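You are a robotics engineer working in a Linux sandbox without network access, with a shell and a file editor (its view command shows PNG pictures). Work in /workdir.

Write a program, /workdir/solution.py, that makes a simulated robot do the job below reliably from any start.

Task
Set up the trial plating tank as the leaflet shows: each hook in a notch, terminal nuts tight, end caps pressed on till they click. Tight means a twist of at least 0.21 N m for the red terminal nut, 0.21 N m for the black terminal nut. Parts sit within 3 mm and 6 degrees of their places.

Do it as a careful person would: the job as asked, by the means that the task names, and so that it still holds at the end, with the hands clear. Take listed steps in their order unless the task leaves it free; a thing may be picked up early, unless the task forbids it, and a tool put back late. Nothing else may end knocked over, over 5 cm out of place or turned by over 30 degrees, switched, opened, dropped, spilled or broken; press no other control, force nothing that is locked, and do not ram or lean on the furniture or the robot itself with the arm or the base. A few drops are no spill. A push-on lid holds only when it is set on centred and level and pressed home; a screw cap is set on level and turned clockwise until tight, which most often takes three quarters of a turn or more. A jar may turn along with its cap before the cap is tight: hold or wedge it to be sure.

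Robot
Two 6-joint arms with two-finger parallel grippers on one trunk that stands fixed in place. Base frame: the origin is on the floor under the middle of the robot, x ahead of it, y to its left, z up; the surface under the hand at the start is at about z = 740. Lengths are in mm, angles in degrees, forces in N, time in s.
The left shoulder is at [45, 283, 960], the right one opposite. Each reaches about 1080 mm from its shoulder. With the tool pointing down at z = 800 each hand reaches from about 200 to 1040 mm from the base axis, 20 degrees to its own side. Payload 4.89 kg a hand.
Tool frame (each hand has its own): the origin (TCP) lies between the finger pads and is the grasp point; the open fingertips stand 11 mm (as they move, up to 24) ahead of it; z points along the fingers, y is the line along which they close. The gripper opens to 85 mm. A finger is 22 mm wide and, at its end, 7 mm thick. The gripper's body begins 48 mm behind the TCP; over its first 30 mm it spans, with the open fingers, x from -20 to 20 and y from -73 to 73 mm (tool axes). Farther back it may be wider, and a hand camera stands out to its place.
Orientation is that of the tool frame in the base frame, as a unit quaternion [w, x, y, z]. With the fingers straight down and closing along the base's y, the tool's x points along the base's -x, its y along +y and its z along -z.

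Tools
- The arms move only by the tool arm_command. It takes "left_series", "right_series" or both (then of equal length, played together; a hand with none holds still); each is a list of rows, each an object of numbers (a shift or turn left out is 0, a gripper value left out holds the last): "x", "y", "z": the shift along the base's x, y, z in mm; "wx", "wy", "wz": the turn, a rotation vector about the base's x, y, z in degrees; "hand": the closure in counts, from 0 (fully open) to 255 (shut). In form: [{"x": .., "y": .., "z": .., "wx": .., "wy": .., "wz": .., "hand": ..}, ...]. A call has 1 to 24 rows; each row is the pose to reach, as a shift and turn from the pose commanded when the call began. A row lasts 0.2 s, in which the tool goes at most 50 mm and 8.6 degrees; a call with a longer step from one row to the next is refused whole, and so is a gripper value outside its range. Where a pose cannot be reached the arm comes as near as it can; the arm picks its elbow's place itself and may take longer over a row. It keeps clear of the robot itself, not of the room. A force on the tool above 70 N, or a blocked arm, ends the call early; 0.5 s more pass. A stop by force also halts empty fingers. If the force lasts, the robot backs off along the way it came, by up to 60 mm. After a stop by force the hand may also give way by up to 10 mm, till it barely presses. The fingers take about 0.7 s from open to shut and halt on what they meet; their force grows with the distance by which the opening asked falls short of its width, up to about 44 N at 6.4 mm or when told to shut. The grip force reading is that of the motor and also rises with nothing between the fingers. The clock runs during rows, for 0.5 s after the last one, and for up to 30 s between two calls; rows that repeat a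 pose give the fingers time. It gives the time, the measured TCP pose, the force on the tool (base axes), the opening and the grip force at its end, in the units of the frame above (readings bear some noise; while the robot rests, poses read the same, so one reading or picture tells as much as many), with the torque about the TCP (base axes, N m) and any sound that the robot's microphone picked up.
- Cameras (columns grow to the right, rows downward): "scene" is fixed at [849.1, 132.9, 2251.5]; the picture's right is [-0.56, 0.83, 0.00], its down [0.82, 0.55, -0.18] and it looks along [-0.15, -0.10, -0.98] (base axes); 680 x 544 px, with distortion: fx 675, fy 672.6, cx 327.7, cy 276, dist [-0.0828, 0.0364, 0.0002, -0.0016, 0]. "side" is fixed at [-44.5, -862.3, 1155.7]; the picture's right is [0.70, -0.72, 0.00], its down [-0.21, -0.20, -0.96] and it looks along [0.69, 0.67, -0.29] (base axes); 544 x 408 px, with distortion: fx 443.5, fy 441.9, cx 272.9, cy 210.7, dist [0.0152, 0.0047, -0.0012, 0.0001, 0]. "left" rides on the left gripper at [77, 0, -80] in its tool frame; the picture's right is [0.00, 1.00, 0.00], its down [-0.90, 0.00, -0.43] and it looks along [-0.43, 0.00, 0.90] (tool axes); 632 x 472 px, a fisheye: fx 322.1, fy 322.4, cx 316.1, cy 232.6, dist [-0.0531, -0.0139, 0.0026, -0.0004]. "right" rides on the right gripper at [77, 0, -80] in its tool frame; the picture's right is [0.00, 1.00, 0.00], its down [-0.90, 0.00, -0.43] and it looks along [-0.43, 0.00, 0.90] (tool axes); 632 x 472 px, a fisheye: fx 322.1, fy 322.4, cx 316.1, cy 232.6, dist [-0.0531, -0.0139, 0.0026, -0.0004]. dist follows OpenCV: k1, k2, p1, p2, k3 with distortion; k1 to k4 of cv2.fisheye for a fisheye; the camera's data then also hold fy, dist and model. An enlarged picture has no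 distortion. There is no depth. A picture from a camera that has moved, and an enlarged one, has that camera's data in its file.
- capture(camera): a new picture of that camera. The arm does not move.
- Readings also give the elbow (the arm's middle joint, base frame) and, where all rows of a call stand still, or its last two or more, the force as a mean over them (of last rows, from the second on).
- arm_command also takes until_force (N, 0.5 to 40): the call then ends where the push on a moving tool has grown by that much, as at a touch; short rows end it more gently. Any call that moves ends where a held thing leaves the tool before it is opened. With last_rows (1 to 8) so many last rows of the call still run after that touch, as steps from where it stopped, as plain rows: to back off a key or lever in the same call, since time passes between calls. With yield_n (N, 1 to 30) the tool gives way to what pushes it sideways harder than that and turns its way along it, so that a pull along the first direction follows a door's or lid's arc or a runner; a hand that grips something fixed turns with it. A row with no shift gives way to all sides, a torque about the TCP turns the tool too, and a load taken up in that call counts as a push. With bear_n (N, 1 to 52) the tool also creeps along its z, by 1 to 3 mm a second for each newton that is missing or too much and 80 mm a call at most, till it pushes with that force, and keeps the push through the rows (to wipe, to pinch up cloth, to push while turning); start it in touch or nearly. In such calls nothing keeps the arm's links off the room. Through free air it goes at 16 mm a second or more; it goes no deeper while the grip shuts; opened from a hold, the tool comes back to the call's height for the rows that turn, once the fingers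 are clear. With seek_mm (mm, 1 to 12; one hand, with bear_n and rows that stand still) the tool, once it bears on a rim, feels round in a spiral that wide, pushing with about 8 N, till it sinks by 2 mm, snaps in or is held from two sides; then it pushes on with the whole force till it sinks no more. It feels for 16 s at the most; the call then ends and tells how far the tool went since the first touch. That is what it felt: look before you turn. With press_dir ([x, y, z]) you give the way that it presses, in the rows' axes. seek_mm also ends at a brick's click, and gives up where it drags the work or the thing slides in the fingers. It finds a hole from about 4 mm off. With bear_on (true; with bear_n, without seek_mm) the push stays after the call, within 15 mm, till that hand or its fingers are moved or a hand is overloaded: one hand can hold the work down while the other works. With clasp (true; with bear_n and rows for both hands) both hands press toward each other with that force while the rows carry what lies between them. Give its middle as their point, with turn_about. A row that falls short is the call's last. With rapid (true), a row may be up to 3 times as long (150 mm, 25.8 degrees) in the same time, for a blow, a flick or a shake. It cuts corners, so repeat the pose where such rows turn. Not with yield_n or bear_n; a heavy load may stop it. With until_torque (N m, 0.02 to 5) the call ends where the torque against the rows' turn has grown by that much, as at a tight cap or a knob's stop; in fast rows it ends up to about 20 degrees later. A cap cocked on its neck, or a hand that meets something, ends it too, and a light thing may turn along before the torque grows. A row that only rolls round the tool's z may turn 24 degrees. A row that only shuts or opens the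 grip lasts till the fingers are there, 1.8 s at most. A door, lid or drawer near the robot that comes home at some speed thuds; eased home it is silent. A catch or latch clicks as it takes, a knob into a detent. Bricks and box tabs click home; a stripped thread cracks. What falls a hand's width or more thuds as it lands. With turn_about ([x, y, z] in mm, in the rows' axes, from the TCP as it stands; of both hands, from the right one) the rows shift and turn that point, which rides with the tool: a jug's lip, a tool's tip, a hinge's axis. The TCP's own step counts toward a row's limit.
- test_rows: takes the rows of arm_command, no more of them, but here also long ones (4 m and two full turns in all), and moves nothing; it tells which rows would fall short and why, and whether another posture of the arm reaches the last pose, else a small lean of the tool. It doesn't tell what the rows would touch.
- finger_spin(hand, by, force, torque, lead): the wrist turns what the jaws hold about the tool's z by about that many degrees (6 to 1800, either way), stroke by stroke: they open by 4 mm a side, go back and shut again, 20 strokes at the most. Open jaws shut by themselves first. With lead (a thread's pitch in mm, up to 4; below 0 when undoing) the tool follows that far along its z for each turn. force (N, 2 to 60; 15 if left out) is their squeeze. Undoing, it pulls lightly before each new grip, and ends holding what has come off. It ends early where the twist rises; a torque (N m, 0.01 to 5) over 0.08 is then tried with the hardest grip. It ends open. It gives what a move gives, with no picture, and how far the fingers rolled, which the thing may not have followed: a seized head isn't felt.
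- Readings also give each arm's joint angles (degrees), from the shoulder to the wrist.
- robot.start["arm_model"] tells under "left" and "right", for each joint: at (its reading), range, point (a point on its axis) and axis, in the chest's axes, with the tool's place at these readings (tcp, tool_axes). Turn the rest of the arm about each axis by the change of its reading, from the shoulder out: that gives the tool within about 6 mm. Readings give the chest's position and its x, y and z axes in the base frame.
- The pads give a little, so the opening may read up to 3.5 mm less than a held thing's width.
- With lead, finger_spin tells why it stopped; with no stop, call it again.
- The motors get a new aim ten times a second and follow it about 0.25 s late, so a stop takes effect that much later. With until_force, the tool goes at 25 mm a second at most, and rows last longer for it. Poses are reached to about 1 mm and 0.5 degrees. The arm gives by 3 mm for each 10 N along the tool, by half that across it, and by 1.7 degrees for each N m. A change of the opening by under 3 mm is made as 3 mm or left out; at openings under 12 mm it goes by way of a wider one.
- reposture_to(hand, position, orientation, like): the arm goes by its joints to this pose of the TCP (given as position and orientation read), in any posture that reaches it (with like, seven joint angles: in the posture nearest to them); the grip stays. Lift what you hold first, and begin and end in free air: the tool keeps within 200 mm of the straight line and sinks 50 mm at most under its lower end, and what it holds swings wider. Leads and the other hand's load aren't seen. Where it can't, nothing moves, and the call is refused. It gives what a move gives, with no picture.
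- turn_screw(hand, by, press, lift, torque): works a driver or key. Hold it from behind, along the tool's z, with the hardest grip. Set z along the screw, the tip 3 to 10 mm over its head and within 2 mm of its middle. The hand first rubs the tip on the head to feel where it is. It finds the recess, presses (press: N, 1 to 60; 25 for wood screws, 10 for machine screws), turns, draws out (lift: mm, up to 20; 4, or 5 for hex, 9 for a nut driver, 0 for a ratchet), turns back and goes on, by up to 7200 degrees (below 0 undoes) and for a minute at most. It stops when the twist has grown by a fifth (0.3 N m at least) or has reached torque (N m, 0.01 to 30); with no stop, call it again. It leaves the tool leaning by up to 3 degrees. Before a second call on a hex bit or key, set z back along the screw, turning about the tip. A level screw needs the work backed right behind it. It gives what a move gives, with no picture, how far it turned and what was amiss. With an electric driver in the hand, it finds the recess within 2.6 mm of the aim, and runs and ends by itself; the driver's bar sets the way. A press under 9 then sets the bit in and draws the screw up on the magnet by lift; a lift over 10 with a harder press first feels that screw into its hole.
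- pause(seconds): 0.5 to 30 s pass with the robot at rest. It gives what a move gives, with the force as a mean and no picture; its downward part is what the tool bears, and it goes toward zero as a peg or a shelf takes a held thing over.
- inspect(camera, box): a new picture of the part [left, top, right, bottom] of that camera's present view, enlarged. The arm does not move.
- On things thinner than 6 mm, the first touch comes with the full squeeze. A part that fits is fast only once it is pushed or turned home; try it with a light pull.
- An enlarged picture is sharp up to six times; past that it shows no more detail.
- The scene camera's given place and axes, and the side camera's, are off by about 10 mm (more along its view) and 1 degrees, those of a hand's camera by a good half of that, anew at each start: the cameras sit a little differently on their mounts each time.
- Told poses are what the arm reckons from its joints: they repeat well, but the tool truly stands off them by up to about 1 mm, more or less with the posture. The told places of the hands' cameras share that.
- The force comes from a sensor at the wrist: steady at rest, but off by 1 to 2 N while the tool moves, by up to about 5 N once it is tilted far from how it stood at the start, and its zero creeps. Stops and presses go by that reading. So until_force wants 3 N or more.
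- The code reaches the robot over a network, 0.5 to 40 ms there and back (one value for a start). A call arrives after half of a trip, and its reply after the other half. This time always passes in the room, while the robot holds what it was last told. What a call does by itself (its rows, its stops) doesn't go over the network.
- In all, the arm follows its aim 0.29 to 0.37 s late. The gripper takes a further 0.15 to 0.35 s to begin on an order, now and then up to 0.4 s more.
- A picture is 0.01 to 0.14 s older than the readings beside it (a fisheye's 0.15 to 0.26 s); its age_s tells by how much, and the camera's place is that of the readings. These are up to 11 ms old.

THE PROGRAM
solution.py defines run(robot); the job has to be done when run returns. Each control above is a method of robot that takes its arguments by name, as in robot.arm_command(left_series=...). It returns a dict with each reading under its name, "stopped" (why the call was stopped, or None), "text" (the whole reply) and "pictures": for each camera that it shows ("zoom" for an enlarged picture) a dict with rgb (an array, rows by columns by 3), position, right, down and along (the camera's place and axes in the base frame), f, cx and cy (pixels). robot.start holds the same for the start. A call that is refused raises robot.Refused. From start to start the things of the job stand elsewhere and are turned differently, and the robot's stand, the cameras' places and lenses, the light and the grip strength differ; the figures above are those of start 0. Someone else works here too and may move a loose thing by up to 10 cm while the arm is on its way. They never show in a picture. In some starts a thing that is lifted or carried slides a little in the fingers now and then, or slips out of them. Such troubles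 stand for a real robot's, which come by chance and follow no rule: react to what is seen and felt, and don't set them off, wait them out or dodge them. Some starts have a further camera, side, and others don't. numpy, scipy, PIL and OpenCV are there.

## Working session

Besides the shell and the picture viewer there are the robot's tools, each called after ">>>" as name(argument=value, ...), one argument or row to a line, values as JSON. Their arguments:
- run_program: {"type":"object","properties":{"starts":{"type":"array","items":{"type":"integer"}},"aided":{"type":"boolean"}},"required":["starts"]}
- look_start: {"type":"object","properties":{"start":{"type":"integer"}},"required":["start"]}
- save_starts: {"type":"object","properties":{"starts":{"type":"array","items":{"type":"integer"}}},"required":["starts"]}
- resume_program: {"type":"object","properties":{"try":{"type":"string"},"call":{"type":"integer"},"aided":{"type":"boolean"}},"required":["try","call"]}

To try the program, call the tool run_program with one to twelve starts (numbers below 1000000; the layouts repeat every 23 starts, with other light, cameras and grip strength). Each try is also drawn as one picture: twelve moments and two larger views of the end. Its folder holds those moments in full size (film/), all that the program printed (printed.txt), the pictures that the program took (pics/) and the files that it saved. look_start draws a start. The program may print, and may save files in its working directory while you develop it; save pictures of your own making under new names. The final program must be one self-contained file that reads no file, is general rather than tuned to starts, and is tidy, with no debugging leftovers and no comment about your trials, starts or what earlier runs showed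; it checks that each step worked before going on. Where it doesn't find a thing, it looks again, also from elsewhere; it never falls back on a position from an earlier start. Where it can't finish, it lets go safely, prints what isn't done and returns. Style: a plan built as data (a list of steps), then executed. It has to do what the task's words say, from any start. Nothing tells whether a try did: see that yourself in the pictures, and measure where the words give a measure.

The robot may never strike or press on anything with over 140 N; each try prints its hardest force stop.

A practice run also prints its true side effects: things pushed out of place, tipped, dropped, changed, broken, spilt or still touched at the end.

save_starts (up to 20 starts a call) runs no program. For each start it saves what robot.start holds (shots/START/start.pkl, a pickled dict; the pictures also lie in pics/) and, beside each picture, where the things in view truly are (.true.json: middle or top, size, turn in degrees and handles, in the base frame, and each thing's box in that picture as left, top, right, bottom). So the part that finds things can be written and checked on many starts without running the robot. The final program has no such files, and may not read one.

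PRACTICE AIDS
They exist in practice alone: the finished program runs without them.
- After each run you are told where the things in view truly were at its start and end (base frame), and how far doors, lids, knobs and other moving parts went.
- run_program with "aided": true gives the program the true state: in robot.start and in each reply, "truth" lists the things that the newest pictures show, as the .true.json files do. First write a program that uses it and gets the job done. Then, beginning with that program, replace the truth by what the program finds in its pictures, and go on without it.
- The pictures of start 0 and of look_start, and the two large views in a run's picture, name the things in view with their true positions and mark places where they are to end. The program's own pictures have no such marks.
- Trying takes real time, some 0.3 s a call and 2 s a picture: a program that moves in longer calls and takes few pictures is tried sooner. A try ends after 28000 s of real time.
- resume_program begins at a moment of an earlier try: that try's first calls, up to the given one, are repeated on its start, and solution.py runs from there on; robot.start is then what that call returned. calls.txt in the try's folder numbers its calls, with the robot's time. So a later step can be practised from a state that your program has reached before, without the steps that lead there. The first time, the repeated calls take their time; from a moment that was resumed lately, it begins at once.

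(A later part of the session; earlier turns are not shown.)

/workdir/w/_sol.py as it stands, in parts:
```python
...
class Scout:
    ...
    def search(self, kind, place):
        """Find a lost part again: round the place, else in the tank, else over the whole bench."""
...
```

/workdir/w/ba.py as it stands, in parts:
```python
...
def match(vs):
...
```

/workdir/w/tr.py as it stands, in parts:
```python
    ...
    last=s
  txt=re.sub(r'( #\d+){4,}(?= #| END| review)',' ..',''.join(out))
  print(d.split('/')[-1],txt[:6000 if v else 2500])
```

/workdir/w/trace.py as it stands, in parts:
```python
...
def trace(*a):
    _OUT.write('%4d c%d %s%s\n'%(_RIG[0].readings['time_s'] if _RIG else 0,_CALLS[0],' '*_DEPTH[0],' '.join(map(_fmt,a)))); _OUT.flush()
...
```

```bash
cd /workdir/w && cat > q12.py <<'EOF'
import glob,re,numpy as np
out=[]
for f in sorted(glob.glob('/workdir/runs/02[2478]*/trace.txt')):
    cur=None; lastpick=None
    for l in open(f):
        m=re.match(r'\s*(\d+) c(\d+)',l)
        if not m: continue
        t=int(m.group(1))
        if '> pick' in l or '> hand_over' in l: 
            if cur: out.append(cur); cur=None
            lastpick=t
        if '> seat' in l or '> put_down' in l or '> hand_over' in l or '> pick' in l: act=l.split('>')[1].split()[0]; tact=t
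        m=re.search(r'LOAD \w+ (\S+) \S+ <([a-z ]+) \[(.*?)\]',l)
        if m and float(m.group(1))<2: cur=[f.split('/')[-2],m.group(2),np.array(eval(m.group(3))),None,act,t-tact]
        m=re.search(r'= find \[<([a-z ]+) \[(.*?)\]',l)
        if m and cur and m.group(1)==cur[1]: cur[3]=np.array(eval(m.group(2)))
    if cur: out.append(cur)
import collections
K=collections.defaultdict(list)
for c in out: K[c[1].split()[-1]].append(c)
for k,v in K.items():
    print(k,len(v),' '.join('%s:%d>%s'%(c[4][0]+str(c[5]),c[2][2]-740,'LOST' if c[3] is None else int(np.hypot(*(c[3]-c[2])[:2]))) for c in sorted(v,key=lambda c:c[2][2])))
print(len(set(c[0] for c in out)),len(glob.glob('/workdir/runs/02[2478]*/trace.txt')))
EOF
python3 q12.py
```

```text
panel 23 p17:38>17 p18:47>18 p24:51>9 p25:54>1 p22:60>3 p21:62>39 p18:77>122 h4:80>36 h8:108>167 p6:108>101 s20:115>29 h7:139>163 h7:169>127 h6:170>155 p2:173>83 s6:175>21 s8:176>196 p13:189>194 s7:197>20 s8:226>48 s14:243>119 s11:243>96 s10:249>130
heater 3 p18:35>41 s3:73>64 p30:140>5
bar 8 p20:45>1 p23:50>1 p7:134>221 h13:134>99 s6:175>67 h10:185>84 s5:186>67 h20:233>124
nut 18 p27:49>9 p22:59>37 p19:59>28 p30:81>112 p34:81>1 p4:109>6 s4:112>48 s6:145>169 s3:161>120 s4:167>50 h13:170>66 h9:171>166 s13:172>167 s4:178>LOST s5:181>145 s2:182>27 s5:193>42 s5:198>214
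cap 10 p9:49>69 p29:58>0 s2:105>7 s3:109>29 p6:112>103 p3:126>46 s3:173>2 s5:175>LOST s8:183>52 s10:185>LOST
anode 15 p26:44>7 p27:61>8 p22:67>57 p6:70>17 p25:74>29 p26:74>40 h5:86>99 p10:112>70 h5:155>48 s9:210>90 h11:210>20 p11:212>102 s13:239>96 s13:244>171 h17:281>223
thermometer 1 p22:33>4
pipe 2 p4:141>87 s11:253>44
25 48
```

```bash
cd /workdir/w && sed -i "s/txt\[:6000 if v else 2500\]/txt[:7000]/" tr.py && python3 - <<'EOF'
s=open('tr.py').read()
s=s.replace("  txt=re.sub(","  out=[o for o in out if 'left the tool' not in o and 'HEARD thud' not in o]\n  out=[re.sub(r'<LOAD \\w+ 0\\.\\d+ \\S+ <[a-z ]+ (\\[.*?\\]).*',r'<DROP\\1>',o) for o in out]\n  out=[re.sub(r'^\\[\\[<([a-z ]+) (\\[.*?\\]) z\\[.*?,.*?,(.*?)\\] s(\\S+?)>\\]\\]$',r'[\\1\\2z\\3 s\\4]',o) for o in out]\n  txt=re.sub(")
open('tr.py','w').write(s)
EOF
python3 tr.py '028_start59' | cut -c1-3000; python3 tr.py '028_start68' | cut -c1-3000;  python3 tr.py '028_start71' | cut -c1-3000
```

```text
028_start59 (cf)(cf)(cf)(cf)(cf)(cf)(cf)(comb)(comb)(comb)(cf) #-2 SLIDErack(reloc)(cf) kr<unshi F 0.39 n3>(cf) #-1 SLIDErack(reloc) #0 ks1, #1 khs0, #2 k<LOAD left 6.20 24.00 <air pipe [797,229,841] z[0.0,-0.0,1.0] s0.00>>r<DROP[797,524,881]>(SEARCH)(comb)(AGAIN)(SEARCH)(comb)(AGAIN)(SEARCH)(comb)[air pipe[817,439,771]z0.04 s0.47](cf) k<unshi F 0.32 n16><g2 0.42 0.55 [-1.3,-5.0,-1.3,-3.8,0.1,-0.1] n17>s<g2 0.15 0.20 [0.0,0.0,0.0,0.0,0.0,0.0] n18>r(cf(comb)[air pipe[519,272,750]z0.05 s0.59] no) ks0, #3 k<unshi F 0.37 n24><g2 0.18 0.68 [0.4,0.2,1.3,-0.3,15.9,0.0] n25><c1896 the right arm cannot reach that>s1, #4 k<sight F 0.19 n28>(cf(comb)[cathode bar[780,113,762]z1.0 s0.67] no) ks1, #5 khs0, #6 ks8,T #7 k<sight F 0.14 n42>(cf(comb)[black nut[731,-662,751]z1.0 s0.57] no)(reloc) kr(cf) ks8,T #8 kr(cf) ks8,T #9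 ks<DROP[577,-270,845]>(SEARCH)(comb)[cap[572,-275,749]z-1.0 s0.59] khs4,* #10 kr(cf) ks4,* #11 kr(cf) kr(cf) ks4,* #12 kh<DROP[516,1,909]>(SEARCH)(comb)[panel[398,48,751]z0.01 s0.62] khs<DROP[662,348,966]>(SEARCH)(comb)[panel[615,336,748]z0.19 s0.64] khs<DROP[567,60,916]>(SEARCH)(comb)[panel[403,-49,752]z0.0 s0.64] khs<al 0.44 [0.2,1.0]>-0,<al 0.41 [0.1,-0.6]> #13 khs0, #14 ks<g2 0.64 0.65 [-0.0,-0.5,-3.0,0.2,-1.0,-0.1] n103>s0, #15 khs1, #16 khs-1, #17 k<DROP[967,-572,784]>(SEARCH)(comb)[anode[962,-578,744]z0.21 s0.54] khs-0, #18 k<sight F 0.65 n126>(cf) khs0,<ss True 0.65 [1.8,-0.4,-0.0,-0.1,-0.5,-0.6] n132> #-1 review<ss False 0.55 [-0.5,0.8,-0.1,-0.1,-0.0,-15.3] n133><ss False 0.72 [-0.2,0.5,0.4,-0.3,0.0,-16.3] n134>(cf)<ss True 0.43 [0.0,0.2,-0.4,-0.1,-0.2,-74.9] n135>(reloc) #-2 #-1 #0 ks6, .. #-1 review<ss True 0.42 [0.1,0.3,-0.5,-0.1,0.0,-74.9] n148>(reloc) #-1 END@5571
028_start68 (cf)(cf)(cf)(cf)(cf) #-2 SLIDEtank(reloc)(cf) kr(cf) #-1 SLIDEtank(reloc) #0 ks0, #1 ks-0, #2 ks-0, #3 ks1, #4 ks0, #5 ks1, #6 ks8,T #7 ks<DROP[462,56,933]>(SEARCH)(comb)(AGAIN)(SEARCH)(comb)(AGAIN)(SEARCH)(comb)[black nut[504,57,753]z-1.0 s0.56] k<sight T 0.41 n33>r(cf) khs8,T #8 ks8,T #9 ks4,* #10 ks4,* #11 ks4,* #12 khs1, #13 k<shut 38.40><g2 0.63 0.66 [4.8,-2.9,-0.5,1.9,3.0,0.3] n64>r(cf) khs1, #14 k<sight F 0.20 n71>(cf(comb)[panel[460,-234,744]z0.23 s0.72] no)(reloc) khs<g2 0.61 0.61 [-1.8,-0.1,-4.3,0.4,2.1,-0.0] n75>s1, #15 kh<DROP[405,143,950]>(SEARCH)(comb)[anode[420,157,752]z0.0 s0.64] khs-0, #16 k<sight F 0.09 n87>(cf(comb)[anode[408,-117,745]z0.21 s0.69] no) khs-0, #17 khs2, #18 k<shut 24.40><g2 0.06 0.50 [3.6,0.8,-0.9,-3.0,-25.5,11.0] n101>r(cf) khs-1, #-1 review<ss True 0.42 [-0.0,0.2,-0.4,-0.1,0.0,105.0] n109>(reloc) #-1 END@4564
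028_start71 (cf)(cf)(cf)(cf)(cf)(cf) #-2 #-1 #0 ks1, #1 ks0, #2 ks0, #3 ks1, #4 ks1, #5 ks0, #6 ks<g2 0.34 0.34 [-0.2,0.0,-0.6,0.2,-0.5,0.0] n27>8,T #7 k<t8:9>(reloc)(cf)<c437 the fingers did not get hold of the black nut> SLIDErack(reloc)(cf(comb) no)(AGAIN)(SEARCH)(comb)(AGAIN)(SEARCH)(comb)[black nut[754,654,764]z0.84 s0.44](cf(comb) no)(comb)[black nut[660,-456,754]z0.01 s0.51](cf) k<sight F 0.33 n30>(cf) k<sight F 0.30 n31><t8:13>(reloc)(cf)<c1336 the fingers did not get hold of the black nut> k<sight F 0.31 n32>(cf) k<sight F 0.30 n33><t8:14>(reloc)(cf)<c1384 the fingers did not get hold of the black nut> k<sight T 0.34 n34><t8:14>(reloc)(cf)<c1417 the fingers did not get hold of the black nut>(reloc)(cf)(cf no)(cf)(cf)(cf no)(cf no)(cf)(cf)(cf)(cf)(cf)(cf)(comb) k<t8:20>(reloc)[rack[740,-472,797]z1.0 s0.66](cf(comb)[panel[672,-411,747]z0.15 s0.69][anode[591,-444,745]z0.2 s0.64][black nut[669,-459,753]z-0.0 s0.54] no)<c1650 the fingers did not get hold of the black nut> kr(cf) kr(cf) k<shut 0.00>(cf(comb)[black nut[302,219,751]z1.0 s0.55] no)<c1759 the fingers did not get hold of the black nut> ks8,T #8 ks8,T #9 ks4,* #10 ks3,* #11 ks<g2 0.36 0.36 [0.2,0.0,0.1,0.1,-0.1,0.0] n61>4,* #12 khs1, #13 khs-1, #14 kr(cf) khs-0, #15 khs-1, #16 khs0, #17 k<sight F 0.31 n96>(cf(comb)[anode[805,-415,754]z-0.0 s0.67] no)(reloc) k<shut 13.20><g2 0.48 0.69 [-0.5,0.8,-0.3,-3.6,-1.4,-1.4] n98>r(cf) khs-0, #18(AGAIN)(SEARCH)(comb)[anode[674,-95,789]z-0.0 s0.47](cf no)(comb)[anode[651,-72,808]z0.12 s0.47](cf no)(comb)[anode[792,-253,745]z0.23 s0.63] khs-0, #-1 SLIDErack(reloc) review<ss True 0.38 [0.5,0.5,-0.6,0.1,0.2,165.1] n112>(reloc) #-1 END@5002
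```

```bash
cd /workdir && wc -l src/* && cp -r src src_ctx11 && cat src/40_arm.py
```

```text
   129 src/00_head.py
   149 src/10_shape.py
    83 src/15_models.py
   172 src/20_fit.py
   108 src/30_world.py
   361 src/40_arm.py
   158 src/50_lines.py
   333 src/55_detect.py
   288 src/60_scout.py
   466 src/70_grips.py
   123 src/75_room.py
   131 src/78_inspect.py
   401 src/80_work.py
    47 src/90_job.py
  2949 total
# ---------------------------------------------------------------------------------------------
# An arm: its build, its moves and its camera
# ---------------------------------------------------------------------------------------------

UPPER_ARM, FOREARM, WRIST_OFFSET, WRIST_LINK, TOOL_LENGTH = 425.0, 392.0, 133.3, 100.0, 242.0
DOWN = np.diag([-1.0, 1.0, -1.0])
MOUNT = pose(frame((-0.4305, 0, 0.9026), EY), (77, 0, -80))
WIDE_OPEN, STAND_OFF, LINKS = 85.0, 70.0, 14
COUNTS = ((0, 18.4, 45.2, 85.2), (255, 200, 120, 0))
BODY_BALLS = np.array(
    [(0, 0, z, 39) for z in range(-115, -300, -25)] + [(0, 0, -TOOL_LENGTH, 50)]
    + [(x, y, -62, 14) for x in (-3, 3) for y in (-12, 0, 12)] + [(0, y, -84, 24) for y in (-22, 0, 22)]
    + [(-41, y, z, 16) for y in (-7, 7) for z in (-92, -108)] + [(82, 0, -98, 22), (62, 0, -104, 15), (45, 0, -108, 15)],
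    float)


@cache
def gripper_balls(opening, fine=False):
    """Balls (x, y, z, radius in the tool frame) that fill the fingers, their links and the body."""
    h, tip = opening / 2, finger_reach(opening)
    elbow = [np.interp(opening, (0, 18, 45, 85), v) for v in ((55, 58, 61, 63), (-64, -68, -75, -88))]
    links = [np.linspace(a, b, n) for a, b, n in (((h + 7.5, tip - 45), (12.5, -77), 5), (elbow, (35, -92), 3),
                                                  ((h + 7.5, tip - 45), (h + 27, tip - 50), 3),
                                                  ((h + 27, tip - 50), elbow, 5))]
    if fine:
        half = [(x, h + 3.5, tip - z, 3.5) for x in np.linspace(-7.5, 7.5, 4) for z in np.linspace(3.5, 35, 7)]
        half += [(x, h + y, tip - 1, 1) for x in np.linspace(-8, 8, 5) for y in (1, 6)]
        half += [(x, h + 9.5, tip - z, 4.3) for x in (-3, 3) for z in np.linspace(10, 42, 6)]
        half += [(x, y, z, 8.5) for x in (-13, 0, 13) for y, z in np.vstack(links)]
    else:
        half = [(x, h + 5, tip - z, 9) for x in (-5, 5) for z in (6, 18, 30)]
        half += [(0, y, z, 20) for y, z in (links[0][1], links[3][0], links[3][-1])]
    return np.vstack([half, np.array(half) * (1, -1, 1, 1), BODY_BALLS + (0, 0, 0, 3 * fine)])


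class Arm:
    """rig holds the robot, the latest readings, the world and both arms. held is the part in the
    fingers, grip its pose in the tool frame and width its size between the pads; the grip is firm
    if it is known well enough to seat the part. claims are tool poses that the other arm keeps off."""

    def __init__(self, rig, name):
        self.rig, self.name, self.side = rig, name, 1 if name == "right" else -1
        start = rig.robot.start
        self.base = np.add(start["chest position"], start["arm_model"][name]["point"][0])
        self.limits = np.delete(np.array(start["arm_model"][name]["range"]), 2, 0).T + [[6], [-6]]
        self.limits[1, 0], self.limits[0, 2], self.limits[:, 4] = 60, 14, (22, 158)
        self.lens = {key: value for key, value in start["pictures"][name].items() if key != "rgb"}
        self.mount, self.zeros, self.cast = MOUNT, np.zeros(6), np.ones(3)
        self.held, self.grip, self.width, self.firm, self.claims = None, None, 0.0, False, []
        self.home = pose(DOWN, (400, -560 * self.side, 1130))

    @property
    def other(self):
        return next(arm for arm in self.rig.arms if arm is not self)

    def reading(self, key):
        return np.array(self.rig.readings[f"{self.name}_{key}"], float)

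    @property
    def opening(self):
        return float(self.reading("opening"))

    @property
    def holds(self):
        """Is there anything between the shut fingers?"""
        self.rig.rest()
        return self.opening > min(self.width / 3, 2)

    @property
    def hand(self):
        return Thing("fingers", finger_shape(round(self.opening)), self.pose)

    @property
    def load(self):
        """The held part, at the pose that it has now."""
        return Thing(self.held.kind, self.held.shape, self.pose @ self.grip)

    @property
    def pose(self):
        R = Rotation.from_quat(self.reading("orientation"), scalar_first=True).as_matrix()
        return self.corrected(pose(R, self.reading("position")))

    def corrected(self, told):
        """Where the tool stands when the arm reckons it at this pose, given the errors of the joints' zeros."""
        return self.frames(self.solve(told) + self.zeros)[0]

    # --- kinematics, elbow up

    def solve(self, T):
        z = T[..., :3, 2]
        wrist = T[..., :3, 3] - TOOL_LENGTH * z - self.base
        swing = np.degrees(np.arctan2(wrist[..., 1], wrist[..., 0])
                           - self.side * np.arcsin(np.minimum(WRIST_OFFSET / norm(wrist[..., :2]), 1)))
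        out, across = bearing(swing), bearing(swing + 90)
        link = unit(cross(z, across))
        r, h = ((wrist - WRIST_LINK * link) * out).sum(-1), wrist[..., 2] - WRIST_LINK * link[..., 2]
        elbow = np.arccos(np.clip((r * r + h * h - UPPER_ARM ** 2 - FOREARM ** 2) / (2 * UPPER_ARM * FOREARM), -1, 1))
        lift = np.arctan2(r, h) - np.arctan2(FOREARM * np.sin(elbow), UPPER_ARM + FOREARM * np.cos(elbow))
        pitch = np.degrees(lift + elbow - np.arctan2((link * out).sum(-1), link[..., 2])) + 90
        roll = np.degrees(np.arctan2((link * T[..., :3, 1]).sum(-1), -(link * T[..., :3, 0]).sum(-1)))
        return np.stack([self.side * swing, np.degrees(lift), np.degrees(elbow), (pitch + 76) % 360 - 76,
                         angle_between(z, self.side * across), self.side * roll], -1)

    def joints(self, T):
        """Joint angles for tool poses; NaN where they are out of reach."""
        q = self.solve(T)
        return np.where(((q > self.limits[0]) & (q < self.limits[1])).all(-1, keepdims=True), q, np.nan)

    def reaches(self, T):
        return np.isfinite(self.joints(T)[..., 0])

    def frames(self, q):
        """Tool poses for joint angles, and balls (centres, radii) that fill the arm's links."""
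        out, inward = bearing(self.side * q[..., 0]), self.side * bearing(self.side * q[..., 0] + 90)

        def leaning(degrees):
            return out * np.sin(np.radians(degrees))[..., None] + EZ * np.cos(np.radians(degrees))[..., None]

        elbow = self.base + UPPER_ARM * leaning(q[..., 1])
        knuckle = elbow + FOREARM * leaning(q[..., 1] + q[..., 2])
        pitch = q[..., 1] + q[..., 2] - q[..., 3] + 90
        link, joint = leaning(pitch), knuckle + WRIST_OFFSET * inward
        lean, roll = np.radians(q[..., 4:5]), np.radians(self.side * q[..., 5:])
        z = inward * np.cos(lean) + leaning(pitch + 90) * np.sin(lean)
        x = -link * np.cos(roll) - cross(z, link) * np.sin(roll)
        balls = [(elbow + (knuckle - elbow) * s, 72 - 16 * s) for s in np.linspace(0, 1, 8)]
        balls += [(elbow + 138 * inward, 70), (knuckle - 25 * inward, 54), (knuckle + 60 * inward, 46), (joint, 50),
                  (joint - 30 * link, 46), (joint + 50 * link, 44)]
        centres, radii = zip(*balls)
        return pose(frame(z, x), joint + WRIST_LINK * link + TOOL_LENGTH * z), np.stack(centres, -2), np.array(radii)

    def balls(self, q, opening=None, load=True):
        """Coarse balls over the whole arm and what it holds."""
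        T, links, radii = self.frames(q)
        local = gripper_balls(round(self.opening) if opening is None else opening)
        if self.held and load:
            skin = apply(self.grip, self.held.shape.sparse_skin)
            local = np.vstack([local, np.c_[skin, np.full(len(skin), 3.0)]])
        return np.concatenate([links, apply(T, local[:, :3])], -2), np.r_[radii, local[:, 3]]

    @property
    def angles(self):
        return self.solve(self.pose)

    def clearance(self, q, mind_other=True, opening=None, skip=None, links_only=False):
        """How far the arm stays off everything at these joint angles; negative if out of reach.
        With things to skip, what it holds is left out too."""
        result, valid = np.full(len(q), -99.0), np.isfinite(q[:, 0])
        if valid.any():
            centres, radii = self.frames(q[valid])[1:] if links_only else self.balls(q[valid], opening, skip is None)
            gap = np.minimum(self.rig.world.clearance(centres, radii, skip or ()), (centres[:, 9:, 0] - radii[9:] - 90).min(1))
            if mind_other:
                gap = np.minimum(gap, self.off_other(centres, radii))
            result[valid] = gap
        return result

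    def off_other(self, centres, radii):
        """How far sets of balls stay off the other arm."""
        others, sizes = self.other.balls(self.other.solve(np.array([self.other.pose, *self.other.claims])))
        apart = np.min([(cdist(centres.reshape(-1, 3), one) - sizes).min(1) for one in others], 0)
        return (apart.reshape(len(centres), -1) - radii).min(1)

    # --- moves

    def command(self, rows, **options):
        reply = self.rig.call("arm_command", **{f"{self.name}_series": rows}, **options)
        return reply["stopped"]

    def follow(self, poses, **options):
        """Go through the poses, a row each. Tells why the arm stopped early, if it did."""
        for first in range(0, len(poses), 24):
            here = self.pose
            rows = [dict(zip(("x", "y", "z", "wx", "wy", "wz"),
                             np.r_[T[:3, 3] - here[:3, 3], rotvec(T[:3, :3] @ here[:3, :3].T)].tolist()))
                    for T in poses[first:first + 24]]
            stopped = self.command(rows, **options)
            if stopped:
                return stopped
        return None

    def miss(self, T):
        return differ(T, self.pose)

    def glide(self, poses):
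        stopped = self.follow(poses)
        if stopped or max(self.miss(poses[-1])) > 6:
            raise Setback(f"the {self.name} arm did not get there ({stopped})")

    def line(self, T, step=30.0):
        self.glide(between(self.pose, T, step, 7))

    def feel(self, poses, force):
        """Go slowly through the poses until the tool meets something. Gives what is left of the way."""
        stopped = self.follow(poses, until_force=force)
        if stopped and "was asked" not in stopped:
            raise Setback(f"the {self.name} arm was {stopped}")
        return self.miss(poses[-1])[0]

    def creep(self, T, force, step=5.0):
        return self.feel(between(self.pose, T, step, 2), force)

    def relax(self):
        """Give way till the tool no longer pushes."""
        self.command([{}] * 6, yield_n=3)

    def back_off(self):
        self.creep(self.pose @ shift(z=-STAND_OFF), 12)

    def settle(self, T, within=0.3):
        """Take out what is left of the way to T."""
        for _ in range(3):
            distance, angle = self.miss(T)
            if distance < within and angle < within / 2:
                return
            self.line(T)

    def sweep(self, a, b, step=15.0):
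        """Joint angles from a to b, so close that no part of the tool goes much over step at a time."""
        q = np.linspace(a, b, 12)
        T = self.frames(q)[0]
        turns = norm(rotvec(T[1:, :3, :3] @ np.swapaxes(T[:-1, :3, :3], 1, 2)))
        count = np.maximum(norm(np.diff(T[:, :3, 3], axis=0)), 5.5 * turns).max() * 11 / step
        return np.linspace(a, b, int(count) + 2)[1:]

    def round_tank(self, T):
        """The tool, turned as at T, at places that put the held part round the tank and over its height."""
        if not self.held:
            return []
        places = apply(self.rig.world.tank.pose, [(x, y, 0) for x in (-190, 0, 190) for y in (-180, -20, 140) if x or y != -20])
        part = Thing(self.held.kind, self.held.shape, T @ self.grip)
        places[:, 2] = part.middle[2] + max(0, self.rig.world.top + POST_TOP + 45 - part.skin[:, 2].min())
        return moved(T, places - part.middle)

    def roadmap(self, goal, ends, margin):
        """Free joint angles, the two ends first, and the cost of going from each to each. A held
        part had better stay over the open bench."""
        random, spots = self.rig.random, [pose(DOWN, (x, y * self.side, 1130)) for x in (400, 550) for y in (-500, -250, 0)]
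        for T in (self.pose, goal):
            spots += [moved(T, (-back, 0, up)) for up in (0, 40, 100, 200) for back in (0, 100) if up or back]
            spots += [moved(T, (-200, 0, 300)), T @ shift(z=-50), T @ shift(z=-130), *self.round_tank(T)]
            spots += list(moved(T, random.normal((0, 0, 30), 35, (30 * (margin < 6), 3))))
        nodes = np.vstack([self.joints(np.array(spots)), ends.mean(0) + random.normal(0, 30, (40, 6)),
                           *(end + random.normal(0, 12, (10, 6)) for end in ends)])
        nodes = nodes[((nodes > self.limits[0]) & (nodes < self.limits[1])).all(1)]
        nodes = np.vstack([ends, nodes[self.clearance(nodes) > margin]])
        cost = cdist(*[nodes * (1, 1, 1, 0.6, 0.6, 0.4)] * 2) + 3
        if self.held:
            middles = self.frames(np.linspace(nodes[:, None], nodes, 8))[0] @ self.grip @ shift(*self.held.shape.middle)
            cost *= 1 + 5 * self.rig.world.perilous(middles[..., :3, 3]).mean(0)
        return nodes, cost

    def route(self, goal):
        """Joint angles to pass on a free way to the goal: the shortest path through a lazily tested roadmap."""
        ends = np.array([self.angles, self.joints(goal)])
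        if not np.isfinite(ends).all():
            raise Setback(f"the {self.name} arm cannot reach that")
        for margin in np.minimum((20, 8, 5, 3), self.clearance(ends).min()) - 1.5:
            (nodes, cost), free = self.roadmap(goal, ends, margin), set()
            for _ in range(200):
                length, before = dijkstra(cost, indices=0, return_predecessors=True)
                if not np.isfinite(length[1]):
                    break
                path = [1]
                while path[0]:
                    path.insert(0, before[path[0]])
                for a, b in zip(path, path[1:]):
                    if (a, b) not in free and self.clearance(self.sweep(nodes[a], nodes[b])).min() < margin:
                        cost[a, b] = cost[b, a] = np.inf
                        break
                    free.add((a, b))
                else:
                    return nodes[path]
        raise Setback(f"no free way for the {self.name} arm")

    def travel(self, goal):
        """Go to a pose round whatever is in the way; the other arm makes room if its hand is empty."""
        if not self.other.held and self.crowds(goal):
            self.other.park()
        self.go_by(self.route(goal))

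    def go_by(self, path):
        legs = [self.sweep(a, b, 32 if self.held else 42) for a, b in zip(path, path[1:])]
        self.glide(self.frames(np.vstack([np.vstack([leg, leg[-1:]]) for leg in legs])[:-1])[0])

    def crowds(self, goal):
        return self.reaches(goal) and self.off_other(*self.balls(self.sweep(self.angles, self.joints(goal), 60))).min() < 120

    @property
    def parked(self):
        return max(self.miss(self.home)) < 10

    def park(self):
        """Get out of the way, if there is a free way to do so."""
        if not self.parked:
            with suppress(Setback):
                self.go_by(self.route(self.home))

    def spread(self, opening):
        self.command([{"hand": float(np.round(np.interp(opening, *COUNTS)))}])

    def reopen(self, opening):
        """Bring the empty fingers to an opening, elsewhere if they might catch on anything here."""
        widths = np.linspace(self.opening, opening, 5)
        if np.ptp(widths) > 3 and min(self.clearance(self.angles[None], True, round(width))[0] for width in widths) < 5:
            self.park()
        self.spread(opening)

    # --- pictures

    def picture(self, points=None, margin=10.0, window=(150, 130, 482, 136)):
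        """An enlarged picture round the points, or else of a wide window that leaves the fingers out."""
        if points is not None:
            p = apply(inverse(self.pose @ self.mount), points)
            off_axis = np.arctan2(norm(p[:, :2]), p[:, 2])[:, None]
            bent = off_axis * np.polyval([*self.lens["dist"][::-1], 1], off_axis ** 2)
            pixels = unit(p[:, :2]) * bent * self.lens["f"] + (self.lens["cx"], self.lens["cy"])
            middle, half = (pixels.max(0) + pixels.min(0)) / 2, np.maximum(np.ptp(pixels, axis=0) / 2 + margin, 50)
            half = np.minimum(half, 190)
            middle = np.clip(middle, half, np.array([631, 471]) - half)
            window = [*(middle - half), *(middle + half)]
        self.rig.rest()
        picture = self.rig.robot.inspect(camera=self.name, box=[int(v) for v in window])["pictures"]["zoom"]
        axes = frame(picture["along"], picture["right"])
        view = View(picture, self.name, pose(axes @ MOUNT[:3, :3].T, self.reading("position")), self.cast)
        view.blinds = [self.hand, self.other.hand]
        self.place(view)
        return view

    def place(self, view):
        view.blinds[0].pose = self.corrected(view.told)
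        view.pose = view.blinds[0].pose @ self.mount

    def aimed(self, eyes, targets, headings, above=8.0):
        """Tool poses with the camera at the eyes and the targets that far above its axis; the
        tops of the pictures lie away from the headings."""
        down = bearing(headings) + 0.5 * EZ
        along = unit(targets - eyes)
        camera = pose(frame(along, cross(down, along)), eyes) @ turn(EX, -above)
        return camera @ inverse(self.mount)


class Rig:
    def __init__(self, robot):
        self.robot, self.readings, self.rested, self.heard = robot, robot.start, True, ""
        self.world, self.random = World(), np.random.default_rng(0)
        self.arms = [Arm(self, name) for name in HANDS]

    def call(self, name, **arguments):
        try:
            self.readings = getattr(self.robot, name)(**arguments)
        except self.robot.Refused as refusal:
            raise Setback(f"{name} was refused: {refusal}") from None
        self.rested, self.heard = name == "pause", self.heard + str(self.readings.get("heard") or "")
        return self.readings

    def rest(self):
        """Let the arms come to a standstill, so that a picture and its readings agree."""
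        if not self.rested:
            self.call("pause", seconds=0.5)
```

```bash
cd /workdir && cat src/75_room.py src/90_job.py
```

```text
# ---------------------------------------------------------------------------------------------
# Making room for a part that lies too cramped for a plain grip
# ---------------------------------------------------------------------------------------------

HANDLES = {  # where the fingertips go to pinch a fixture from above, the line of closing, the width
    "rack": [((x, y, 103), EY, 14) for x in (0, -45, 45) for y in (-33, 33)] + [((x, 0, 100), EX, 10) for x in (-113, 113)],
    "tank": [((0, -101.4, 106), EY, 5.8), ((0, 81.1, 113), EY, 47.1), ((-126, 0.7, 113), EX, 38), ((126, 0.7, 113), EX, 38)],
}
FAIR, COSTLY, SLIDE_COST = 10.0, 16.0, 3.0


def sliding(rig, fixture, goal):
    """The best way to slide a fixture to a pose. It had better not sweep anything along."""
    world, way, best = rig.world, goal[:3, 3] - fixture.pose[:3, 3], NO_MOVE
    riders, poses = world.riders(fixture), between(fixture.pose, goal, 10)
    skin, skip = apply(poses, fixture.shape.surface(4)), [fixture, *riders]
    if (world.clearance(skin, 0, [*skip, *world.loose], 5, bench=False, clutter=False).min() < 2
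            or skin[-1, :, 0].min() < min(max(300, world.front + 20), fixture.skin[:, 0].min() - 1) and goal is not fixture.home):
        return NO_MOVE
    swept = sum(fixture.shape.distance(apply(inverse(poses), part.skin)).min() < min(fixture.distance(part.skin).min(), 1) - 1.5
                for part in world.loose if part not in riders)
    cost = SLIDE_COST + norm(way) / 100 + 3 * swept + 5 * world.snags(skin, 3).any() + (fixture.kind == "tank")
    for (tip, axis, width), flip, arm in itertools.product(HANDLES[fixture.kind], SIDES, rig.arms):
        hold = pose(frame(-EZ, cross(flip * axis, -EZ)), tip + EZ * finger_reach(width))
        effort = (strain(arm, fixture.pose[None] @ hold, width + 10, None, [fixture])[0]
                  + strain(arm, poses @ hold, width + 10, None, [*skip, *world.loose]).max()
                  + 5 * (1 - abs(unit(way) @ fixture.pose[:3, :3] @ axis)) + norm(cross(hold[:3, 3], axis)[2:]) / 100)
        best = cheapest([best, Move(cost + effort, "slide", fixture, arm, goal, hold, width, 10)])
    return best


def taking_out(rig, part):
    """The best way to pick a part up just to put it down in the open."""
    move = Planner(rig, part).picking()
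    return move if move.cost < FAIR else cheapest([move, Planner(rig, part, skewed=True).picking()])


def hemmed_in(rig, part):
    """Is a part so near the tank that it cannot be got at, whatever else is taken away?"""
    with rig.world.supposing([other for other in rig.world.loose if other is not part]):
        return rig.world.tank.distance(part.skin).min() < 70 and taking_out(rig, part).cost >= FAIR


def sliding_clear(rig, part, neighbours):
    """The best way to slide the rack or the tank so that a part can be got at, its neighbours aside."""
    world, best = rig.world, NO_MOVE
    slides = [sliding(rig, fixture, fixture.pose @ shift(*distance * way)) for fixture in world.all(*HANDLES)
              if fixture.distance(part.middle)[0] < 300 for way in bearing(np.arange(0, 360, 90)) for distance in (60, 110, 160)]
    for skewed in (False, True):
        for slide in sorted(slides, key=lambda move: move.cost):
            if slide.cost + REST_COST + 2 * skewed < best.cost:
                with world.supposing(neighbours):
                    world.carry(slide.part, slide.pose)
                    after = Planner(rig, part, skewed=skewed).picking().cost
                best = cheapest([best, replace(slide, cost=slide.cost + after)])
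    return best


def making_room(rig, part, waiting=()):
    """The best next move to get a cramped part into the open: take it with a skewed grip, take a
    neighbour away, or slide a fixture. The waiting parts are those that this one is in the way of."""
    world, best = rig.world, taking_out(rig, part)
    if best.cost < FAIR:
        return best
    gaps = {other: other.distance(part.skin).min() for other in world.loose if other is not part and other not in waiting}
    neighbours = sorted((other for other in gaps if gaps[other] < 90), key=gaps.get)
    if neighbours:
        with world.supposing(neighbours):
            alone = taking_out(rig, part).cost
        if alone < best.cost - 1:
            for other in neighbours:
                move = making_room(rig, other, (*waiting, part))
                if move.action:
                    return move
    slide = sliding_clear(rig, part, neighbours)
    return slide if slide.cost < best.cost + 1 else best


def uncovering(rig, move, waiting=()):
    """The move, unless its part has another lying on it: then the one that takes that away."""
    for other in rig.world.burdens(move.part) if move.action == "pick" else ():
        first = NO_MOVE if other in waiting else taking_out(rig, other)
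        if first.cost < COSTLY:
            return uncovering(rig, first, (*waiting, move.part))
    return move


def swings(move):
    """Does the move lift a bar so far from its middle that it would swing in the fingers?"""
    return move.action == "pick" and move.part.kind in BARS and abs(apply(move.hold, EZ * finger_reach(move.width))[0]) > 33


def centring(rig, move):
    """The move, unless its bar would swing: then one that just draws the bar to where its middle can be got at."""
    world, bar, draws = rig.world, move.part, []
    if not swings(move) or bar.pose[2, 2] < 0.9 or bar.middle[2] > world.top + 30 or len(bar.failed) > 2:
        return move
    gaps = partial(world.clearance, radii=0, skip=[bar], far=2, bench=False, clutter=False)
    for run, way in itertools.product((45, 25, 11), bearing(heading(bar.pose) + np.arange(0, 360, 90))):
        legs = [2 * EZ, run * way, -2 * EZ]
        shifts = along_legs(legs)
        if (np.isfinite(strain(move.arm, moved(bar.pose @ move.hold, shifts), move.width + move.gape, None, [bar])).all()
                and gaps(bar.skin + shifts[:, None]).min() > min(gaps(bar.skin), 0) - 1):
            with world.supposing():
                bar.pose = moved(bar.pose, run * way)
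                after = Planner(rig, bar).picking()
            if not swings(after):
                draws.append(replace(move, cost=after.cost, action="draw", way_out=np.cumsum(legs, 0)))
    return cheapest(draws) if cheapest(draws).cost < COSTLY else move


def fishing(rig, part, step):
    """The best next move to get a part out of the tank or off it. What bars the way is taken off, the last first."""
    move = Planner(rig, part, step if part.kind == step.kind else None).picking()
    move = move if move.action else taking_out(rig, part)
    covers = [thing for one in PLAN[::-1] for thing in rig.world.all(*BARS, *SMALL, *HANGERS) if thing.seat is one]
    if move.action or not covers:
        return move
    with rig.world.supposing(covers):
        worthwhile = taking_out(rig, part).action
    return Planner(rig, covers[0]).picking() if worthwhile else NO_MOVE


# ---------------------------------------------------------------------------------------------
# The job, in the leaflet's order
# ---------------------------------------------------------------------------------------------

ON_BAR, IN_NOTCH = DECK + BAR_END, DECK + 10.7
CLEAR = Step("parts that lie too near the tank moved into the open while it is empty")
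TIDY = Step("whatever was slid aside back in its place")
PLAN = [
    CLEAR,
    TIDY,
    Step("heater in its hole", "heater", (-70, HOLE_Y, DECK)),
    Step("thermometer in its hole", "thermometer", (0, HOLE_Y, DECK)),
    Step("air pipe in its hole", "air pipe", (70, HOLE_Y, DECK)),
    Step("front anode bar", "anode bar", (0, FRONT_Y, DECK)),
    Step("cathode bar", "cathode bar", (0, MIDDLE_Y, DECK)),
    Step("back anode bar", "anode bar", (0, BACK_Y, DECK)),
    Step("front red nut", "red nut", (POST_X, FRONT_Y, ON_BAR)),
    Step("black nut", "black nut", (-POST_X, MIDDLE_Y, ON_BAR)),
    Step("back red nut", "red nut", (POST_X, BACK_Y, ON_BAR)),
    Step("front end cap", "cap", (-POST_X, FRONT_Y, ON_BAR)),
    Step("middle end cap", "cap", (POST_X, MIDDLE_Y, ON_BAR)),
    Step("back end cap", "cap", (-POST_X, BACK_Y, ON_BAR)),
    *(Step(f"panel at {x} mm", "panel", (x, MIDDLE_Y, IN_NOTCH)) for x in (-60, 0, 60)),
    *(Step(f"{name} anode at {x} mm", "anode", (x, y, IN_NOTCH))
      for name, y in (("front", FRONT_Y), ("back", BACK_Y)) for x in (-40, 40)),
    TIDY,
]


def run(robot):
    rig = Rig(robot)
    scout = Scout(rig)
    worker = Worker(rig, scout)
    try:
        scout.survey()
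        for _ in range(3):
            for step in PLAN:
                worker.do(step)
            worker.inspector.review()
            scout.mind_rack()
            if all(map(worker.done, PLAN)):
                break
    except (Setback, Impasse) as trouble:
        print(f"Stopped early: {trouble}.")
    worker.wind_up()
    left = [step.label for step in PLAN[2:] if not worker.done(step)]
    print(f"Not done: {', '.join(left)}." if left else "The tank is set up.")
```

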